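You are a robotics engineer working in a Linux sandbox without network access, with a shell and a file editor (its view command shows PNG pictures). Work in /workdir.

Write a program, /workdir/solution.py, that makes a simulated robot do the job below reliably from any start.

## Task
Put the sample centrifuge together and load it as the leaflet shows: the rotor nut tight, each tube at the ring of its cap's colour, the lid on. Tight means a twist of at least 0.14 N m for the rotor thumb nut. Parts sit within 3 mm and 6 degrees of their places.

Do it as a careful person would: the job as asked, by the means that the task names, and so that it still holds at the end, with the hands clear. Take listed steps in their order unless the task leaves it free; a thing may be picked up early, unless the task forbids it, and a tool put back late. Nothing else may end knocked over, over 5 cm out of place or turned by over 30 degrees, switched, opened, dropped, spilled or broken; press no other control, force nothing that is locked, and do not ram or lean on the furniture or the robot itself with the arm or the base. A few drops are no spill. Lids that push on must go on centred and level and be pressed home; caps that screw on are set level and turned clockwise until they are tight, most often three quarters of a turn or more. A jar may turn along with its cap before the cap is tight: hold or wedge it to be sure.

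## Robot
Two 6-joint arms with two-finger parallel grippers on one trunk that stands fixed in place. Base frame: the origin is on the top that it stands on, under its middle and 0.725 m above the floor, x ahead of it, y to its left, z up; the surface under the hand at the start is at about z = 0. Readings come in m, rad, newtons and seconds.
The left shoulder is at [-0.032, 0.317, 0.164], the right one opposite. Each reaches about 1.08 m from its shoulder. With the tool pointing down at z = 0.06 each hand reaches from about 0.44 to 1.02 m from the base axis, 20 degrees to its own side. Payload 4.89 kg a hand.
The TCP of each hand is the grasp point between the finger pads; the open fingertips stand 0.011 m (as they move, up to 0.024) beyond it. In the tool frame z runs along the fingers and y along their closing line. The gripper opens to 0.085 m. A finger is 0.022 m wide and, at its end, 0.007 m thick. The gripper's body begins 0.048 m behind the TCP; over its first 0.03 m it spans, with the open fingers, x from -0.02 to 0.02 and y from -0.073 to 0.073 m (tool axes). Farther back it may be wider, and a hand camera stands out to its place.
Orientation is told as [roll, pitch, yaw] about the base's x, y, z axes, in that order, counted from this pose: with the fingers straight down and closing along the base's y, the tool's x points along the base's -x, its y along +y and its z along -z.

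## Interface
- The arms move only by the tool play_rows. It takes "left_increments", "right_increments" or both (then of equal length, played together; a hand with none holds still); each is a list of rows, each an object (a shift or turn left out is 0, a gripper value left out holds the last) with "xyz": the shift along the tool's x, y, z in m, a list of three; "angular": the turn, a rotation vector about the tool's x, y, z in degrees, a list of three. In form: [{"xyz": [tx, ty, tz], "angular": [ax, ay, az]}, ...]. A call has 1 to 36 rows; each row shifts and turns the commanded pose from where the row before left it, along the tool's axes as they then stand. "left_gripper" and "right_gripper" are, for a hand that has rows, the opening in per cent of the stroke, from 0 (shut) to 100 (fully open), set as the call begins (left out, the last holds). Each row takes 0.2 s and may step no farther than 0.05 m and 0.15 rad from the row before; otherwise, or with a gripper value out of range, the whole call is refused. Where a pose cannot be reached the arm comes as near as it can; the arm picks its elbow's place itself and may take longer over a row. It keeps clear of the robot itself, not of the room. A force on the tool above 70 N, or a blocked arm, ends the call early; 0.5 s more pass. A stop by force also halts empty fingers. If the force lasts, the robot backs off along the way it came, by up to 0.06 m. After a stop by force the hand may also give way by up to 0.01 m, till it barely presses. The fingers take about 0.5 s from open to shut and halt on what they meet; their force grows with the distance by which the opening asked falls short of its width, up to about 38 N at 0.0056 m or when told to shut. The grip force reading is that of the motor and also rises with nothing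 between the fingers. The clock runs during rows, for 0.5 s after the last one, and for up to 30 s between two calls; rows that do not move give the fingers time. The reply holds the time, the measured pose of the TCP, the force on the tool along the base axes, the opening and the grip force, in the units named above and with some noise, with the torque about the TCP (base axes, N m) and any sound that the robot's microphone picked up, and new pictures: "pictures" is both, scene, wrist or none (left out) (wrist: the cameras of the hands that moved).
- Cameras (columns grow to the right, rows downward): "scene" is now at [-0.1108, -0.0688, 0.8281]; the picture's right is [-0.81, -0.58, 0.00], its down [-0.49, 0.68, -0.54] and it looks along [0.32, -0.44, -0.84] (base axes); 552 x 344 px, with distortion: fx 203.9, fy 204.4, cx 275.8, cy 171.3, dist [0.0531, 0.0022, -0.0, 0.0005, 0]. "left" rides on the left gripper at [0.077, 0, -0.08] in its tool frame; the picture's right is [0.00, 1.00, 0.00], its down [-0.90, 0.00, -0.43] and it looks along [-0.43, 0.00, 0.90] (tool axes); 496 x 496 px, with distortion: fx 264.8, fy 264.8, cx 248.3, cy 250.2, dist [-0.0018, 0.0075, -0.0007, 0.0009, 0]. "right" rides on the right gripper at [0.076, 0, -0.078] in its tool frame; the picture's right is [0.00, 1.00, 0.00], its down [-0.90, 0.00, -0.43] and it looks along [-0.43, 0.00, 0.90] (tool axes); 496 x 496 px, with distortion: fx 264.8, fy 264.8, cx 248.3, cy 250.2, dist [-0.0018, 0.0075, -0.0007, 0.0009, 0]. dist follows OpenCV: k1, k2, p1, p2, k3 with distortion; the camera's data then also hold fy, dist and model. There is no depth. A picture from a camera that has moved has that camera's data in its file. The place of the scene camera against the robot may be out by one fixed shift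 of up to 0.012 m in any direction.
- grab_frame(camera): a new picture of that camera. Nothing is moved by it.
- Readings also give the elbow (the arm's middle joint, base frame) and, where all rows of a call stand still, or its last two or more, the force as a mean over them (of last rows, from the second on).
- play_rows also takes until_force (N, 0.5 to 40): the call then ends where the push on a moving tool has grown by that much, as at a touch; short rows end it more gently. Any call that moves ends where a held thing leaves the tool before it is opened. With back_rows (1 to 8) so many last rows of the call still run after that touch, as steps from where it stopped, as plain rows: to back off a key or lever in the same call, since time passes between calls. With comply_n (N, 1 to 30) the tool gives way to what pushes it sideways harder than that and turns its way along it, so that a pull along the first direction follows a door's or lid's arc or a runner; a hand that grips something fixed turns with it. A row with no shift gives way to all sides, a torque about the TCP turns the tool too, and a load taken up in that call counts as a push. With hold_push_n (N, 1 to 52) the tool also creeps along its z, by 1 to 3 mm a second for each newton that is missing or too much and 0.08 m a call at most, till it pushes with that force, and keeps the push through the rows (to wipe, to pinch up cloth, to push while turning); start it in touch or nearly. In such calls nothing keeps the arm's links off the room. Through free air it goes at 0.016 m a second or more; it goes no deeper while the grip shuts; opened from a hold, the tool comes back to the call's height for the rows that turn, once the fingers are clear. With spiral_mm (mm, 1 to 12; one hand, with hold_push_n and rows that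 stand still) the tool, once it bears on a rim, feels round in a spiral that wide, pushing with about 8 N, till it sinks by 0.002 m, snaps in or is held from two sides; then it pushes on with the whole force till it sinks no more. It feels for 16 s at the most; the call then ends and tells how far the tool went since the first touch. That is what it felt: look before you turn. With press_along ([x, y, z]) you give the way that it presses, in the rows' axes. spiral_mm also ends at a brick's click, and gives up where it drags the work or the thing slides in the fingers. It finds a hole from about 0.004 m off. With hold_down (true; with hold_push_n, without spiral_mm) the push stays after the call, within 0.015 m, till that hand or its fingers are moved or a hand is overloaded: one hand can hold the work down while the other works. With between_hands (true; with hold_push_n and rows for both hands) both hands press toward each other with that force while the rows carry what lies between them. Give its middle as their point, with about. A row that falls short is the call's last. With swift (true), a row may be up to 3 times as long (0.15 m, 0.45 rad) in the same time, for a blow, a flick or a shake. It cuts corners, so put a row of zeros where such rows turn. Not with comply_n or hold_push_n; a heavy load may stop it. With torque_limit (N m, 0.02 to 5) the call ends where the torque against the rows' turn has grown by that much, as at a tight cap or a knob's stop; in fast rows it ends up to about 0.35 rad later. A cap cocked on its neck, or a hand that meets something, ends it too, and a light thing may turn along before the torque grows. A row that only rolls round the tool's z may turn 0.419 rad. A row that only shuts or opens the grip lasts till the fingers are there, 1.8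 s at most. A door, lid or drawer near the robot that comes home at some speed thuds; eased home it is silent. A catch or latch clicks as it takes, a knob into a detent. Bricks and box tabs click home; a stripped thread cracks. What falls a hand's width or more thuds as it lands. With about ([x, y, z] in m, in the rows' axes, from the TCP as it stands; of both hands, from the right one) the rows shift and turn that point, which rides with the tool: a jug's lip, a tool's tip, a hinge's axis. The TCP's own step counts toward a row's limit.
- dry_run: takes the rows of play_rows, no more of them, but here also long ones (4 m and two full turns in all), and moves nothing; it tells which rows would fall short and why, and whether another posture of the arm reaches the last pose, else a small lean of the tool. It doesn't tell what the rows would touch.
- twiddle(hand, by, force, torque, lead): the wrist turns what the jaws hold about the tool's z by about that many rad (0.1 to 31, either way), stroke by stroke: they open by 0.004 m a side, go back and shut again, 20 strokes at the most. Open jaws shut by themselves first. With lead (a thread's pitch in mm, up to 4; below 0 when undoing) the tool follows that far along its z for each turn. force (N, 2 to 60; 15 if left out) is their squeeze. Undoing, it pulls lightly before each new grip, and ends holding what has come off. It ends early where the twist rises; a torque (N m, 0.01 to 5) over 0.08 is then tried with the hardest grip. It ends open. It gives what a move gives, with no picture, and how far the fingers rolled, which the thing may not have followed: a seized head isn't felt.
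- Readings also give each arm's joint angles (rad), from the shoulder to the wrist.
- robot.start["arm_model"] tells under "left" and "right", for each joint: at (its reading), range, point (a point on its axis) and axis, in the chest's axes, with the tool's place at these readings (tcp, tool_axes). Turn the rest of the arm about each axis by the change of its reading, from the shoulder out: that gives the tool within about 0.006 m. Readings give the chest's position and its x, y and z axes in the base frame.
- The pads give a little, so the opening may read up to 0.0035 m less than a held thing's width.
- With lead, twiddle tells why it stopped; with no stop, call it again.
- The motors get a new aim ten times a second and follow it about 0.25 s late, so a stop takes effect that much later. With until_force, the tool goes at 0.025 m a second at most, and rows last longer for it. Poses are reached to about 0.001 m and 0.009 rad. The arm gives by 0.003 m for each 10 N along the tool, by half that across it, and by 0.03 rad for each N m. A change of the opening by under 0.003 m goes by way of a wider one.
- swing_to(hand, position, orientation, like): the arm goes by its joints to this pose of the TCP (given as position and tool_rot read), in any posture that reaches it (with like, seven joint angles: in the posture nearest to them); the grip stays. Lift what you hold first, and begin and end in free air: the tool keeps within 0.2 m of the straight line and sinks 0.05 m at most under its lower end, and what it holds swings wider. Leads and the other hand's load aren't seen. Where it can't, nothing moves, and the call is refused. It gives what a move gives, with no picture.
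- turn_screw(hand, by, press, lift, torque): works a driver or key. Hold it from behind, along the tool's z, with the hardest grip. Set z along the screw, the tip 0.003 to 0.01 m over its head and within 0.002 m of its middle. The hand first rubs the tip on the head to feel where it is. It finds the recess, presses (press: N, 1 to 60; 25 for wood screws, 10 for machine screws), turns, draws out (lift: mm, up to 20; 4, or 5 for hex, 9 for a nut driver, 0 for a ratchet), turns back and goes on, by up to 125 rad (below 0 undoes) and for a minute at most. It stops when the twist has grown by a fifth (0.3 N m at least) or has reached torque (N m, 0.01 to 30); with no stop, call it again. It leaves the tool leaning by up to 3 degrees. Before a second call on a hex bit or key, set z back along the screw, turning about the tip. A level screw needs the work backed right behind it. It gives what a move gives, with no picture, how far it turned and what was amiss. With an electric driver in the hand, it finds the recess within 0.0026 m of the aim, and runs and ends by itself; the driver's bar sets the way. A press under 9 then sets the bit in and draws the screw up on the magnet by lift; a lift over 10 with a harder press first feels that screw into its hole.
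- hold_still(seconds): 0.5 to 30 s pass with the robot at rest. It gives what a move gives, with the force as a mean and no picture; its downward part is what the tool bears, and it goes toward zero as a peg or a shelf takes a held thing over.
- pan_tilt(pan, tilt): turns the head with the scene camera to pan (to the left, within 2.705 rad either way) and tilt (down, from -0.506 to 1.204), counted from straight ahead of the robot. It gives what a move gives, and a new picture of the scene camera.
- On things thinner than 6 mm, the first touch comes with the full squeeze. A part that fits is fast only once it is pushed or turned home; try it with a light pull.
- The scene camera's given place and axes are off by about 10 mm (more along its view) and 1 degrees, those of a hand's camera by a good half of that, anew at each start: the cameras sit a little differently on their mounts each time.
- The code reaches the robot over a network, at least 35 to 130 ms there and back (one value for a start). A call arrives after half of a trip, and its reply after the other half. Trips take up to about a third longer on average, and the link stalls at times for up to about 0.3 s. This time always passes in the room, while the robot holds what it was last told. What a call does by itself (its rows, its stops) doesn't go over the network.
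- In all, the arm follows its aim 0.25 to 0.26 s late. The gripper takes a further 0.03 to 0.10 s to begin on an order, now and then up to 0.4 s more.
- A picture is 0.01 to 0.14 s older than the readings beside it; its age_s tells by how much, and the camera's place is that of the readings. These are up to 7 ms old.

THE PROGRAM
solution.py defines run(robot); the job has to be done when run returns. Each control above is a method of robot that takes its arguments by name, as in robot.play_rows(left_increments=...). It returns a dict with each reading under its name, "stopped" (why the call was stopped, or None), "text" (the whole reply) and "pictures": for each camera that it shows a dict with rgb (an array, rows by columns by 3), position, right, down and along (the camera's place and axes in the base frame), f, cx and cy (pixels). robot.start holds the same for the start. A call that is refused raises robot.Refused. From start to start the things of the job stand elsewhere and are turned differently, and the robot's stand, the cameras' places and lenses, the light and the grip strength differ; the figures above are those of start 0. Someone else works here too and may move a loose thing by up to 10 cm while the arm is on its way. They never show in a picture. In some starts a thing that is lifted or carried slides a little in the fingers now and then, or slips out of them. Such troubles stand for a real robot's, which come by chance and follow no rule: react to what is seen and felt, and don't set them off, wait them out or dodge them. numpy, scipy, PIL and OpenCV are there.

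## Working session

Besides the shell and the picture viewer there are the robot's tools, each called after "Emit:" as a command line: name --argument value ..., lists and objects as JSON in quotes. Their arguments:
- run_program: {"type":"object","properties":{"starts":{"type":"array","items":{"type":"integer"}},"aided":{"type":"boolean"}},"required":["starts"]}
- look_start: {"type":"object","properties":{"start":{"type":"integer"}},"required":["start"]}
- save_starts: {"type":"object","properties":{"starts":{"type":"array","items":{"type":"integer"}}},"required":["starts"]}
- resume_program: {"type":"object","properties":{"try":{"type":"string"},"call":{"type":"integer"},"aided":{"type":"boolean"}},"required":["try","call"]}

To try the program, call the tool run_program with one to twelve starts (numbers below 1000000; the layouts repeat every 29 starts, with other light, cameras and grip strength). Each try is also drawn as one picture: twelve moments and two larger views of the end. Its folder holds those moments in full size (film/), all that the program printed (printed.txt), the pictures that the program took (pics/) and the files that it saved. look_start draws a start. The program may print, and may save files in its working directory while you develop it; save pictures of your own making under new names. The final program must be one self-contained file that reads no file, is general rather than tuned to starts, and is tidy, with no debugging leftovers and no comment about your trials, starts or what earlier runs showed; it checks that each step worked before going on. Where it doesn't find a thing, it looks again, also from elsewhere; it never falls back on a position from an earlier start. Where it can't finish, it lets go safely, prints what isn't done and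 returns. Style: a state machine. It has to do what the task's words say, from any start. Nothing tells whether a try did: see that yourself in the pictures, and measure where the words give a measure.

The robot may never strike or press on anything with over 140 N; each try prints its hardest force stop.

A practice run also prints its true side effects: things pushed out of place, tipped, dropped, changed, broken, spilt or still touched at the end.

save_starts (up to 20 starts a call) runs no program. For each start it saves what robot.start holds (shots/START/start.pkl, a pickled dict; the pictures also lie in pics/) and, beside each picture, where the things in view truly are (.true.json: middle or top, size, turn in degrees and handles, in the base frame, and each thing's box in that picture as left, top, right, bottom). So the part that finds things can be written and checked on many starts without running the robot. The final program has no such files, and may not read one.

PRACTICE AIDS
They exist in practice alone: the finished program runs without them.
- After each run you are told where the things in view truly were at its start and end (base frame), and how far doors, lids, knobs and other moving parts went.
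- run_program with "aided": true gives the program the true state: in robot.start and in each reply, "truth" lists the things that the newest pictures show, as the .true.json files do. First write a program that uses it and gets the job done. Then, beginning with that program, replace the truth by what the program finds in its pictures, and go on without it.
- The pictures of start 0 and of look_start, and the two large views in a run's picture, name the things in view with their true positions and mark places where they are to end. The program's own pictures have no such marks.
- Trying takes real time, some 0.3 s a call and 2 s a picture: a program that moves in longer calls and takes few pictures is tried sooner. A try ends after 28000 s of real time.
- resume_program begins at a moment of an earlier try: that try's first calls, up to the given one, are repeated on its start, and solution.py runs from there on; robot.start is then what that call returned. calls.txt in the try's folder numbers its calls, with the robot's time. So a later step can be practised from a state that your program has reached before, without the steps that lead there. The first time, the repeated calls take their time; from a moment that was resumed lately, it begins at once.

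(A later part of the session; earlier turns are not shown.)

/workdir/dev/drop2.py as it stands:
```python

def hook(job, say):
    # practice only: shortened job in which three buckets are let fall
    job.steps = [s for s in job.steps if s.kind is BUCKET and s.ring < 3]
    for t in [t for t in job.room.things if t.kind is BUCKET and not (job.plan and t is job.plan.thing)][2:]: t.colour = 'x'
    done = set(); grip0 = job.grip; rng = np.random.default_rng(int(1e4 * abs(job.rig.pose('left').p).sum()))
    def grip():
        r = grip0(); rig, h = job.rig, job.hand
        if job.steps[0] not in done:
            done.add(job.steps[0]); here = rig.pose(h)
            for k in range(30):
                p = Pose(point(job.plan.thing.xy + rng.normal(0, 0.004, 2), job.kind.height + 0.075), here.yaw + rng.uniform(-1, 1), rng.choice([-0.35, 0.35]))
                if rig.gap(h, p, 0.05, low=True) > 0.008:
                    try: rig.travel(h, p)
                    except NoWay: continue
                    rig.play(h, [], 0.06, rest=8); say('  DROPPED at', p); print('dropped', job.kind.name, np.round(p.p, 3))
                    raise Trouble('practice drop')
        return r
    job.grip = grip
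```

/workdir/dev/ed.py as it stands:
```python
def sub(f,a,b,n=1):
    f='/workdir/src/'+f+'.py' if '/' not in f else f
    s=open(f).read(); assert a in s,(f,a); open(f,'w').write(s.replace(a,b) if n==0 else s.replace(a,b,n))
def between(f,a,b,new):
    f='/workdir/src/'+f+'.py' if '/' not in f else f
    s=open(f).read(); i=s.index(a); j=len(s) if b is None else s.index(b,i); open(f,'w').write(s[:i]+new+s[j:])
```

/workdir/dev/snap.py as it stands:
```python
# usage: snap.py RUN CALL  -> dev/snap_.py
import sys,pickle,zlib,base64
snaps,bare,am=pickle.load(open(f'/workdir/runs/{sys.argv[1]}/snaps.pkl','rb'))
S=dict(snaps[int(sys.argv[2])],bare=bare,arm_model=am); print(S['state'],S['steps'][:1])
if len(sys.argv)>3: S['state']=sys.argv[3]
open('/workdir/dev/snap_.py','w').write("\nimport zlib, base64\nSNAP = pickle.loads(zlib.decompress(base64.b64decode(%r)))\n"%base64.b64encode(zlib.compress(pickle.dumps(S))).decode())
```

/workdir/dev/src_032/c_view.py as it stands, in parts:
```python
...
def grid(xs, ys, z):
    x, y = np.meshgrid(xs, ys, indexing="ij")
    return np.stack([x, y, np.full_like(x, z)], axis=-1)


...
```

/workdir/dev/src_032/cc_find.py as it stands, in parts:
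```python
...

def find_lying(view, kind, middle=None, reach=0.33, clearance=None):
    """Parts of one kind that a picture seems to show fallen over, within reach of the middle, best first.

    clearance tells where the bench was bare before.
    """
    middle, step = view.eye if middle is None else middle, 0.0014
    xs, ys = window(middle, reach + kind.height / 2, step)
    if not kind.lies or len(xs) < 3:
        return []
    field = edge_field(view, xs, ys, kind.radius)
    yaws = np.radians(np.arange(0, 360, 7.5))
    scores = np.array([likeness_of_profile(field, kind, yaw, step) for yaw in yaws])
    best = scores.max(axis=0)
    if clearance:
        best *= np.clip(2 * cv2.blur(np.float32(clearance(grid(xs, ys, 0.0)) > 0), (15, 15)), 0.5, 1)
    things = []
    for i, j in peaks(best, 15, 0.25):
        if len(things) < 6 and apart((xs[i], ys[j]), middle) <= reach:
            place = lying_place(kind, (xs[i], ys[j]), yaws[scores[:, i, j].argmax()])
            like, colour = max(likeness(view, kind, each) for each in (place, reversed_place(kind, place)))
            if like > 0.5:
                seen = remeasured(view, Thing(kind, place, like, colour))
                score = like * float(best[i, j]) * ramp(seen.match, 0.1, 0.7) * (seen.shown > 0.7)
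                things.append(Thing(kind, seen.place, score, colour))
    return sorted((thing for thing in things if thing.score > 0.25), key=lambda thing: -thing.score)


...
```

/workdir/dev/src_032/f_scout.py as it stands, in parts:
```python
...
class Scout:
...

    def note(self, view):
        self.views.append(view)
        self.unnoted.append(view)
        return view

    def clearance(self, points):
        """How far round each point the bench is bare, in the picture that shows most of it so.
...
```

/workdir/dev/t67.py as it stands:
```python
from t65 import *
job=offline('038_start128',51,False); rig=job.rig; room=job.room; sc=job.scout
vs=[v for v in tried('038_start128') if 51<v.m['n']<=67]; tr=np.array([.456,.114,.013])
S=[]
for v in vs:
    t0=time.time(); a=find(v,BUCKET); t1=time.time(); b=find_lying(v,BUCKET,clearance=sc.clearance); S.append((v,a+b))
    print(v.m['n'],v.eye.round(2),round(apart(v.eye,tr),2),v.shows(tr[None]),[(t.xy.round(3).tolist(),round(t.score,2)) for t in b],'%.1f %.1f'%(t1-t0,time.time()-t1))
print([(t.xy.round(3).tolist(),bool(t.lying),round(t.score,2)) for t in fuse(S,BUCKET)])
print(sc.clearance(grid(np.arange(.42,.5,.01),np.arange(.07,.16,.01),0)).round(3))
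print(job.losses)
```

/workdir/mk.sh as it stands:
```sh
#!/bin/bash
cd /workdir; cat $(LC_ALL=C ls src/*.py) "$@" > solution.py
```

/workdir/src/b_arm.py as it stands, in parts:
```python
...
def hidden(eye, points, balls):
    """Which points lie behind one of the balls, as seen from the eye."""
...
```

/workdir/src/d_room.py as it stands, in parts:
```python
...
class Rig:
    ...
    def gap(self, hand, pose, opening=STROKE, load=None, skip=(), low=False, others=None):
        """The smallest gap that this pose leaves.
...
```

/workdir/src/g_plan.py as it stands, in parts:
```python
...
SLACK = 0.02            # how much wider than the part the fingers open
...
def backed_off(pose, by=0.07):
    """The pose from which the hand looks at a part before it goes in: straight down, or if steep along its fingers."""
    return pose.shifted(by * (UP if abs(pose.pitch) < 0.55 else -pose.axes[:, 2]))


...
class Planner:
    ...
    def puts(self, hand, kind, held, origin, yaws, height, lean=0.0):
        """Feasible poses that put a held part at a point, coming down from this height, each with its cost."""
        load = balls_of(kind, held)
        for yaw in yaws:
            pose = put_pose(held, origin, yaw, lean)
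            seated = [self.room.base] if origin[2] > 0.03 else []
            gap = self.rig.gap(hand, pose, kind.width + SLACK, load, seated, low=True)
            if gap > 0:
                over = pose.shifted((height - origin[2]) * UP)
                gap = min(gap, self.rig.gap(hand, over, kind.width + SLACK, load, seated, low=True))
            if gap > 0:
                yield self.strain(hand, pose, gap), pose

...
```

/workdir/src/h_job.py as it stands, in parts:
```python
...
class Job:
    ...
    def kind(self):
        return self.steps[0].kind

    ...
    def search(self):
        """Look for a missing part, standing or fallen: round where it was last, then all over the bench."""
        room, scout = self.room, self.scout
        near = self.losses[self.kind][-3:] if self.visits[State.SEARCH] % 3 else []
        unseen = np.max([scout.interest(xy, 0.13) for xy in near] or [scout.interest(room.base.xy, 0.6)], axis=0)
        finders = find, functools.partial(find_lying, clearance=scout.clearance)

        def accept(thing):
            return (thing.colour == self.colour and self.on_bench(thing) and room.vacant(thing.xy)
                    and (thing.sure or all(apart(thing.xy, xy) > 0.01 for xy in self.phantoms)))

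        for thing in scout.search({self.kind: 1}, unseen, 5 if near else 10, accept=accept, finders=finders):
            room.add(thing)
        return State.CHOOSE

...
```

```bash
cd /workdir/dev; cat > p.py <<'E'
from ed import *
sub('cc_find','''def find_lying(view, kind, middle=None, reach=0.33, clearance=None):''','''def find_lying(view, kind, middle=None, reach=0.33, odds=None):''')
sub('cc_find','''    clearance tells where the bench was bare before.
''','''    odds weighs the cells of the bench as they show in a view.
''')
sub('cc_find','''    if clearance:
        best *= np.clip(2 * cv2.blur(np.float32(clearance(grid(xs, ys, 0.0)) > 0), (15, 15)), 0.5, 1)
''','''    if odds:
        best *= odds(view, grid(xs, ys, 0.0))
''')
sub('cc_find','if len(things) < 6 and apart','if len(things) < 8 and apart')
sub('f_scout','''    def note(self, view):''','''    def odds(self, view, cells):
        """How likely a fallen part shows at these cells: most where the bench was bare, never behind the centrifuge."""
        behind = hidden(view.eye, cells.reshape(-1, 3), np.array([[*self.room.base.xy, 0.06, 0.1]]))
        bare = cv2.blur(np.float32(self.clearance(cells) > 0), (15, 15))
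        return np.clip(2 * bare, 0.5, 1) * ~behind.reshape(bare.shape)

    def note(self, view):''')
sub('h_job','functools.partial(find_lying, clearance=scout.clearance)','functools.partial(find_lying, odds=scout.odds)')
sub('g_plan','''                gap = min(gap, self.rig.gap(hand, over, kind.width + SLACK, load, seated, low=True))
''','''                gap = min(gap, *(self.rig.gap(hand, each, kind.width + SLACK, load, seated, low=True)
                                 for each in ([over] if seated else [over, backed_off(pose)])))
''')
E
python3 p.py; sed -i 's/clearance=sc.clearance/odds=sc.odds/; /^print(sc.clear/d; /^print(job.losses/d' t67.py; python3 t67.py; python3 snap.py 038_start128 108; cd ..; ./mk.sh dev/log.py dev/snap_.py
```

```text
55 [ 0.47 -0.1   0.39] 0.22 True [([0.501, -0.182], 0.69), ([0.457, 0.108], 0.57), ([0.565, -0.253], 0.44), ([0.356, -0.202], 0.42), ([0.633, 0.03], 0.42), ([0.276, -0.194], 0.36), ([0.258, -0.18], 0.26)] 0.4 5.8
57 [ 0.37 -0.    0.39] 0.14 True [([0.502, -0.182], 0.77), ([0.455, 0.112], 0.46), ([0.559, -0.263], 0.4), ([0.359, -0.2], 0.37), ([0.491, 0.277], 0.29)] 0.4 6.6
60 [ 0.32 -0.25  0.39] 0.39 False [([0.502, -0.181], 0.63), ([0.571, -0.259], 0.56), ([0.37, -0.226], 0.45), ([0.568, -0.239], 0.43), ([0.564, -0.277], 0.41), ([0.527, -0.195], 0.3), ([0.428, -0.093], 0.28)] 0.3 5.4
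63 [0.47 0.1  0.39] 0.02 True [([0.502, -0.182], 0.51), ([0.458, 0.109], 0.49), ([0.452, -0.092], 0.36), ([0.463, 0.152], 0.34), ([0.445, 0.121], 0.3), ([0.394, 0.049], 0.26)] 0.3 5.1
67 [0.28 0.34 0.39] 0.29 True [([0.446, 0.121], 0.46), ([0.373, 0.61], 0.26)] 0.2 4.8
[([0.463, -0.095], False, 1.53), ([0.502, -0.182], True, 1.27), ([0.503, -0.413], False, 0.47), ([0.457, 0.11], True, 0.46), ([0.268, 0.432], False, 0.42), ([0.32, 0.432], False, 0.41), ([0.371, 0.481], False, 0.39), ([0.568, -0.256], True, 0.35), ([0.371, 0.53], False, 0.22), ([0.511, 0.223], False, 0.21), ([0.43, 0.563], False, 0.15), ([0.27, -0.304], False, 0.11), ([0.123, -0.361], False, 0.09), ([0.1, -0.014], False, 0.07), ([0.27, -0.34], False, 0.07), ([0.475, -0.388], False, 0.07), ([0.264, -0.045], False, 0.06), ([0.27, -0.378], False, 0.06), ([0.366, -0.406], False, 0.02), ([0.62, -0.222], False, 0.01), ([0.373, 0.61], True, 0.0)]
inspect [('bucket', 2)]
```

Emit:
resume_program --try "038_start128" --call 108

```text
start 128: the program ran to its end; ended at 378 s after 34 calls; force stops 0; side effects: none; picture: runs/039_start128/film.png
truly, at the start (base frame, m): rotor middle [0.288, 0.159, 0.013], turned -69.0 degrees; clamp washer middle [0.244, 0.354, 0.005], turned -50.0 degrees; steel bucket middle [0.484, 0.077, 0.032], turned -130.0 degrees; red capped tube middle [0.368, -0.329, 0.056], turned -89.0 degrees; steel bucket middle [0.457, -0.262, 0.032], turned 63.0 degrees; blue capped tube middle [0.365, -0.206, 0.056], turned -89.0 degrees; steel bucket middle [0.463, -0.095, 0.032], turned -167.0 degrees; yellow capped tube middle [0.366, -0.247, 0.056], turned -89.0 degrees; steel bucket middle [0.334, -0.493, 0.032], turned 57.0 degrees; red capped tube middle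 [0.37, -0.411, 0.056], turned -89.0 degrees; steel bucket middle [0.487, -0.189, 0.032], turned 57.0 degrees; blue capped tube middle [0.367, -0.288, 0.056], turned -89.0 degrees; steel bucket middle [0.503, -0.414, 0.032], turned 159.0 degrees; yellow capped tube middle [0.369, -0.37, 0.056], turned -89.0 degrees; dome lid middle [0.508, 0.215, 0.05], turned -88.0 degrees; rotor thumb nut middle [0.068, 0.258, 0.008], turned 140.0 degrees
truly, at the end (base frame, m): rotor middle [0.33, -0.04, 0.116], turned -91.0 degrees; clamp washer middle [0.33, -0.041, 0.134], turned -35.0 degrees; steel bucket middle [0.308, 0.001, 0.09], turned -64.0 degrees; red capped tube middle [0.368, -0.329, 0.056], turned -89.0 degrees; steel bucket middle [0.457, -0.262, 0.032], turned 63.0 degrees; blue capped tube middle [0.365, -0.206, 0.056], turned -89.0 degrees; steel bucket middle [0.463, -0.095, 0.032], turned -167.0 degrees; yellow capped tube middle [0.366, -0.247, 0.056], turned -89.0 degrees; steel bucket middle [0.334, -0.493, 0.032], turned 57.0 degrees; red capped tube middle [0.37, -0.411, 0.056], turned -89.0 degrees; steel bucket middle [0.487, -0.189, 0.032], turned 57.0 degrees; blue capped tube middle [0.367, -0.288, 0.056], turned -89.0 degrees; steel bucket middle [0.503, -0.414, 0.032], turned 159.0 degrees; yellow capped tube middle [0.369, -0.37, 0.056], turned -89.0 degrees; dome lid middle [0.508, 0.215, 0.05], turned -88.0 degrees; rotor thumb nut middle [0.33, -0.04, 0.154], turned 122.0 degrees
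Done: the centrifuge is loaded and shut.
calls 34 time 377.7 pics 7 cpu 19
```

```bash
cd /workdir; grep -n -E " 77[4-7]\.[0-9] s" runs/038_start128/calls.txt; wc -l runs/038_start128/calls.txt
```

```text
226:226 774.5 s play_rows
227:227 776.1 s play_rows
228:228 776.9 s dry_run
491 runs/038_start128/calls.txt
```

Emit:
resume_program --try "038_start128" --call 227

```text
start 128: the program ran to its end; ended at 853 s after 33 calls; force stops 0; side effects: none; picture: runs/040_start128/film.png
truly, at the start (base frame, m): rotor middle [0.288, 0.159, 0.013], turned -69.0 degrees; clamp washer middle [0.244, 0.354, 0.005], turned -50.0 degrees; steel bucket middle [0.484, 0.077, 0.032], turned -130.0 degrees; red capped tube middle [0.368, -0.329, 0.056], turned -89.0 degrees; steel bucket middle [0.457, -0.262, 0.032], turned 63.0 degrees; blue capped tube middle [0.365, -0.206, 0.056], turned -89.0 degrees; steel bucket middle [0.463, -0.095, 0.032], turned -167.0 degrees; yellow capped tube middle [0.366, -0.247, 0.056], turned -89.0 degrees; steel bucket middle [0.334, -0.493, 0.032], turned 57.0 degrees; red capped tube middle [0.37, -0.411, 0.056], turned -89.0 degrees; steel bucket middle [0.487, -0.189, 0.032], turned 57.0 degrees; blue capped tube middle [0.367, -0.288, 0.056], turned -89.0 degrees; steel bucket middle [0.503, -0.414, 0.032], turned 159.0 degrees; yellow capped tube middle [0.369, -0.37, 0.056], turned -89.0 degrees; dome lid middle [0.508, 0.215, 0.05], turned -88.0 degrees; rotor thumb nut middle [0.068, 0.258, 0.008], turned 140.0 degrees
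truly, at the end (base frame, m): rotor middle [0.33, -0.04, 0.116], turned -90.0 degrees; clamp washer middle [0.33, -0.04, 0.134], turned -34.0 degrees; steel bucket middle [0.306, 0.0, 0.09], turned 120.0 degrees; red capped tube middle [0.368, -0.329, 0.056], turned -89.0 degrees; steel bucket middle [0.283, -0.04, 0.09], turned -120.0 degrees; blue capped tube middle [0.365, -0.206, 0.056], turned -89.0 degrees; steel bucket middle [0.463, -0.095, 0.032], turned -167.0 degrees; yellow capped tube middle [0.366, -0.247, 0.056], turned -89.0 degrees; steel bucket middle [0.334, -0.493, 0.032], turned 57.0 degrees; red capped tube middle [0.37, -0.411, 0.056], turned -89.0 degrees; steel bucket middle [0.377, -0.04, 0.09], turned -175.0 degrees; blue capped tube middle [0.367, -0.288, 0.056], turned -89.0 degrees; steel bucket middle [0.503, -0.414, 0.032], turned 159.0 degrees; yellow capped tube middle [0.369, -0.37, 0.056], turned -89.0 degrees; dome lid middle [0.508, 0.215, 0.05], turned -88.0 degrees; rotor thumb nut middle [0.33, -0.04, 0.146], turned 127.0 degrees
Done: the centrifuge is loaded and shut.
calls 33 time 852.5 pics 7 cpu 21
```

```bash
cd /workdir/dev; python3 snap.py 032_start122 103; cd ..; ./mk.sh dev/log.py dev/snap_.py dev/drop2.py
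```

```text
approach [('bucket', 0)]
```

Emit:
resume_program --try "032_start122" --call 103

```text
start 122: the program ran to its end; ended at 1061 s after 214 calls; force stops 0; side effects: none; picture: runs/041_start122/film.png
truly, at the start (base frame, m): rotor middle [0.252, 0.234, 0.013], turned -76.0 degrees; clamp washer middle [0.157, -0.083, 0.005], turned 144.0 degrees; steel bucket middle [0.292, -0.457, 0.032], turned 129.0 degrees; red capped tube middle [0.367, -0.263, 0.056], turned -104.0 degrees; steel bucket middle [0.461, -0.081, 0.032], turned 31.0 degrees; blue capped tube middle [0.398, -0.144, 0.056], turned -104.0 degrees; steel bucket middle [0.468, -0.32, 0.032], turned -143.0 degrees; yellow capped tube middle [0.388, -0.184, 0.056], turned -104.0 degrees; steel bucket middle [0.146, -0.171, 0.032], turned 117.0 degrees; red capped tube middle [0.347, -0.343, 0.056], turned -104.0 degrees; steel bucket middle [0.432, -0.403, 0.032], turned -1.0 degrees; blue capped tube middle [0.378, -0.224, 0.056], turned -104.0 degrees; steel bucket middle [0.196, -0.271, 0.032], turned -51.0 degrees; yellow capped tube middle [0.357, -0.303, 0.056], turned -104.0 degrees; dome lid middle [0.48, 0.245, 0.05], turned -90.0 degrees; rotor thumb nut middle [0.403, 0.381, 0.008], turned 129.0 degrees
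truly, at the end (base frame, m): rotor middle [0.33, 0.01, 0.116], turned -91.0 degrees; clamp washer middle [0.33, 0.011, 0.134], turned 61.0 degrees; steel bucket middle [0.292, -0.457, 0.032], turned 129.0 degrees; red capped tube middle [0.367, -0.263, 0.056], turned -104.0 degrees; steel bucket middle [0.445, -0.14, 0.013], turned -34.0 degrees; blue capped tube middle [0.398, -0.144, 0.056], turned -104.0 degrees; steel bucket middle [0.284, 0.01, 0.09], turned 173.0 degrees; yellow capped tube middle [0.388, -0.184, 0.056], turned -104.0 degrees; steel bucket middle [0.377, 0.009, 0.09], turned -180.0 degrees; red capped tube middle [0.347, -0.343, 0.056], turned -104.0 degrees; steel bucket middle [0.432, -0.403, 0.032], turned -1.0 degrees; blue capped tube middle [0.378, -0.223, 0.056], turned -104.0 degrees; steel bucket middle [0.196, -0.271, 0.032], turned -51.0 degrees; yellow capped tube middle [0.357, -0.303, 0.056], turned -104.0 degrees; dome lid middle [0.48, 0.245, 0.05], turned -90.0 degrees; rotor thumb nut middle [0.33, 0.01, 0.146], turned 174.0 degrees
dropped bucket [ 0.463 -0.318  0.138]
grip: practice drop
dropped bucket [ 0.463 -0.079  0.138]
grip: practice drop
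dropped bucket [ 0.496 -0.063  0.138]
grip: practice drop
grip: the fingers met something on their way to the bucket
grip: the fingers met something on their way to the bucket
grip: the fingers met something on their way to the bucket
grip: the fingers met something on their way to the bucket
grip: the fingers met something on their way to the bucket
grip: the fingers met something on their way to the bucket
grip: the fingers met something on their way to the bucket
grip: the fingers met something on their way to the bucket
grip: the fingers met something on their way to the bucket
grip: the fingers met something on their way to the bucket
grip: the fingers met something on their way to the bucket
Not done: bucket 3
calls 214 time 1060.5 pics 36 cpu 174
```

```bash
cd /workdir/dev; python3 snap.py 032_start139 107; cd ..; ./mk.sh dev/log.py dev/snap_.py dev/drop2.py
```

```text
approach [('bucket', 0)]
```

Emit:
resume_program --try "032_start139" --call 107

```text
start 139: the program ran to its end; ended at 1012 s after 193 calls; force stops 0; side effects: none; picture: runs/042_start139/film.png
truly, at the start (base frame, m): rotor middle [0.267, -0.272, 0.013], turned -94.0 degrees; clamp washer middle [0.286, -0.115, 0.005], turned 35.0 degrees; steel bucket middle [0.427, -0.724, 0.032], turned -115.0 degrees; red capped tube middle [0.343, -0.804, 0.056], turned -86.0 degrees; steel bucket middle [0.14, -0.559, 0.032], turned 85.0 degrees; blue capped tube middle [0.334, -0.681, 0.056], turned -86.0 degrees; steel bucket middle [0.371, -0.962, 0.032], turned 157.0 degrees; yellow capped tube middle [0.337, -0.722, 0.056], turned -86.0 degrees; steel bucket middle [0.091, -0.85, 0.032], turned -169.0 degrees; red capped tube middle [0.349, -0.885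, 0.056], turned -86.0 degrees; steel bucket middle [0.174, -0.99, 0.032], turned 86.0 degrees; blue capped tube middle [0.34, -0.763, 0.056], turned -86.0 degrees; steel bucket middle [0.078, -0.721, 0.032], turned -143.0 degrees; yellow capped tube middle [0.346, -0.844, 0.056], turned -86.0 degrees; dome lid middle [0.488, -0.32, 0.05], turned -101.0 degrees; rotor thumb nut middle [0.498, -0.151, 0.008], turned 134.0 degrees
truly, at the end (base frame, m): rotor middle [0.33, -0.54, 0.116], turned -92.0 degrees; clamp washer middle [0.33, -0.541, 0.134], turned -43.0 degrees; steel bucket middle [0.378, -0.542, 0.09], turned 124.0 degrees; red capped tube middle [0.343, -0.804, 0.056], turned -86.0 degrees; steel bucket middle [0.308, -0.5, 0.09], turned -162.0 degrees; blue capped tube middle [0.334, -0.681, 0.056], turned -86.0 degrees; steel bucket middle [0.371, -0.962, 0.032], turned 157.0 degrees; yellow capped tube middle [0.337, -0.722, 0.056], turned -86.0 degrees; steel bucket middle [0.283, -0.539, 0.09], turned -2.0 degrees; red capped tube middle [0.349, -0.885, 0.056], turned -86.0 degrees; blue capped tube middle [0.34, -0.763, 0.056], turned -86.0 degrees; steel bucket middle [0.078, -0.721, 0.032], turned -143.0 degrees; yellow capped tube middle [0.346, -0.844, 0.056], turned -86.0 degrees; dome lid middle [0.488, -0.32, 0.05], turned -101.0 degrees; rotor thumb nut middle [0.33, -0.54, 0.146], turned 91.0 degrees; centrifuge base middle [0.33, -0.54, 0.077], turned -90.0 degrees
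#6 stopped in row 6 (right hand): the held thing left the tool; the commanded pose is now the measured one
grip: the bucket did not come up
dropped bucket [ 0.422 -0.722  0.138]
grip: practice drop
approach: the right arm would fall short
grip: the bucket did not come up
dropped bucket [ 0.138 -0.551  0.138]
grip: practice drop
#157 stopped in row 6 (right hand): the held thing left the tool; the commanded pose is now the measured one
grip: the bucket did not come up
Done: the centrifuge is loaded and shut.
calls 193 time 1012.4 pics 38 cpu 153
```

```bash
cd /workdir/dev; python3 snap.py 032_start123 137; cd ..; ./mk.sh dev/log.py dev/snap_.py dev/drop2.py
```

```text
approach [('bucket', 0)]
```

Emit:
resume_program --try "032_start123" --call 137

```text
start 123: the program ran to its end; ended at 953 s after 190 calls; force stops 0; side effects: none; picture: runs/043_start123/film.png
truly, at the start (base frame, m): rotor middle [0.214, 0.226, 0.013], turned -72.0 degrees; clamp washer middle [0.12, 0.09, 0.005], turned -113.0 degrees; steel bucket middle [0.124, -0.118, 0.032], turned -73.0 degrees; red capped tube middle [0.306, -0.267, 0.056], turned -83.0 degrees; steel bucket middle [0.42, -0.071, 0.032], turned 140.0 degrees; blue capped tube middle [0.292, -0.145, 0.056], turned -83.0 degrees; steel bucket middle [0.458, -0.425, 0.032], turned 94.0 degrees; yellow capped tube middle [0.296, -0.186, 0.056], turned -83.0 degrees; steel bucket middle [0.053, -0.144, 0.032], turned -70.0 degrees; red capped tube middle [0.316, -0.348, 0.056], turned -83.0 degrees; steel bucket middle [0.416, -0.262, 0.032], turned 174.0 degrees; blue capped tube middle [0.301, -0.226, 0.056], turned -83.0 degrees; steel bucket middle [0.402, -0.188, 0.032], turned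 -69.0 degrees; yellow capped tube middle [0.311, -0.308, 0.056], turned -83.0 degrees; dome lid middle [0.459, 0.257, 0.05], turned 176.0 degrees; rotor thumb nut middle [0.19, 0.362, 0.008], turned 12.0 degrees
truly, at the end (base frame, m): rotor middle [0.28, 0.01, 0.116], turned -94.0 degrees; clamp washer middle [0.281, 0.01, 0.134], turned -12.0 degrees; steel bucket middle [0.157, -0.116, 0.012], turned -139.0 degrees; red capped tube middle [0.306, -0.267, 0.056], turned -83.0 degrees; steel bucket middle [0.326, 0.006, 0.09], turned -27.0 degrees; blue capped tube middle [0.292, -0.145, 0.056], turned -83.0 degrees; steel bucket middle [0.458, -0.425, 0.032], turned 94.0 degrees; yellow capped tube middle [0.296, -0.186, 0.056], turned -83.0 degrees; steel bucket middle [0.053, -0.144, 0.032], turned -70.0 degrees; red capped tube middle [0.316, -0.348, 0.056], turned -83.0 degrees; steel bucket middle [0.416, -0.262, 0.032], turned 174.0 degrees; blue capped tube middle [0.301, -0.226, 0.056], turned -83.0 degrees; steel bucket middle [0.234, 0.013, 0.09], turned -98.0 degrees; yellow capped tube middle [0.311, -0.308, 0.056], turned -83.0 degrees; dome lid middle [0.459, 0.257, 0.05], turned 176.0 degrees; rotor thumb nut middle [0.28, 0.01, 0.154], turned 68.0 degrees
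dropped bucket [ 0.393 -0.19   0.138]
grip: practice drop
dropped bucket [ 0.121 -0.122  0.138]
grip: practice drop
grip: the fingers met something on their way to the bucket
grip: the fingers met something on their way to the bucket
grip: the fingers met something on their way to the bucket
grip: the fingers met something on their way to the bucket
grip: the fingers met something on their way to the bucket
grip: the fingers met something on their way to the bucket
grip: the fingers met something on their way to the bucket
grip: the fingers met something on their way to the bucket
grip: the fingers met something on their way to the bucket
grip: the fingers met something on their way to the bucket
grip: the fingers met something on their way to the bucket
grip: the fingers met something on their way to the bucket
grip: the fingers met something on their way to the bucket
Not done: bucket 3
calls 190 time 953.4 pics 30 cpu 154
```

```bash
cd /workdir; ls; ls src dev | head -150; wc -l src/*.py; cat mk.sh; ls runs | tail -20
```

```text
dev
m.png
m2.png
mk.sh
montage.py
pics
runs
shots
solution.py
src
start0
dev:
det.pkl
drop.py
drop2.py
e1.py
e40.py
e41.py
e42.py
e43.py
e44.py
e45.py
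ed.py
fit0.py
h.py
inhand.pkl
lib.py
load.py
log.py
m1.py
m2.py
m3.py
m4.py
m5.py
m6.py
m7.py
m8.py
m_left2.npy
m_right2.npy
mounts.pkl
mounts2.pkl
off.py
p.py
p1.py
short.py
show.py
snap.py
snap_.py
src_022
src_032
t1.py
t10.py
t11.py
t12.out
t12.py
t13.py
t14.py
t15.py
t16.py
t17.py
t18.py
t19.py
t2.py
t20.py
t21.py
t22.py
t23.py
t24.py
t25.py
t26.py
t27.py
t28.py
t29.py
t3.py
t4.py
t40.py
t41.py
t42.py
t43.py
t44.py
t45.py
t46.py
t5.py
t50.py
t51.py
t52.py
t53.py
t54.py
t55.py
t56.py
t57.py
t58.py
t6.py
t60.py
t61.py
t62.py
t63.py
t64.py
t64_0.out
t64_1.out
t65.py
t66.py
t67.py
t68.py
t7.py
t8.py
t9.py
table.py
truth.py
view.py
x1.py
x2.py
z1.py
z2.py
z3.py

src:
a_head.py
b_arm.py
c_view.py
ca_parts.py
cb_fit.py
cc_find.py
d_room.py
f_scout.py
g_plan.py
h_job.py
    26 src/a_head.py
   216 src/b_arm.py
   129 src/c_view.py
   148 src/ca_parts.py
   112 src/cb_fit.py
   331 src/cc_find.py
   367 src/d_room.py
   213 src/f_scout.py
   224 src/g_plan.py
   472 src/h_job.py
  2238 total
#!/bin/bash
cd /workdir; cat $(LC_ALL=C ls src/*.py) "$@" > solution.py
032_start118
032_start119
032_start122
032_start123
032_start124
032_start125
032_start126
032_start128
032_start139
033_start118
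034_start118
035_start118
036_start37
037_start37
038_start128
039_start128
040_start128
041_start122
042_start139
043_start123
```

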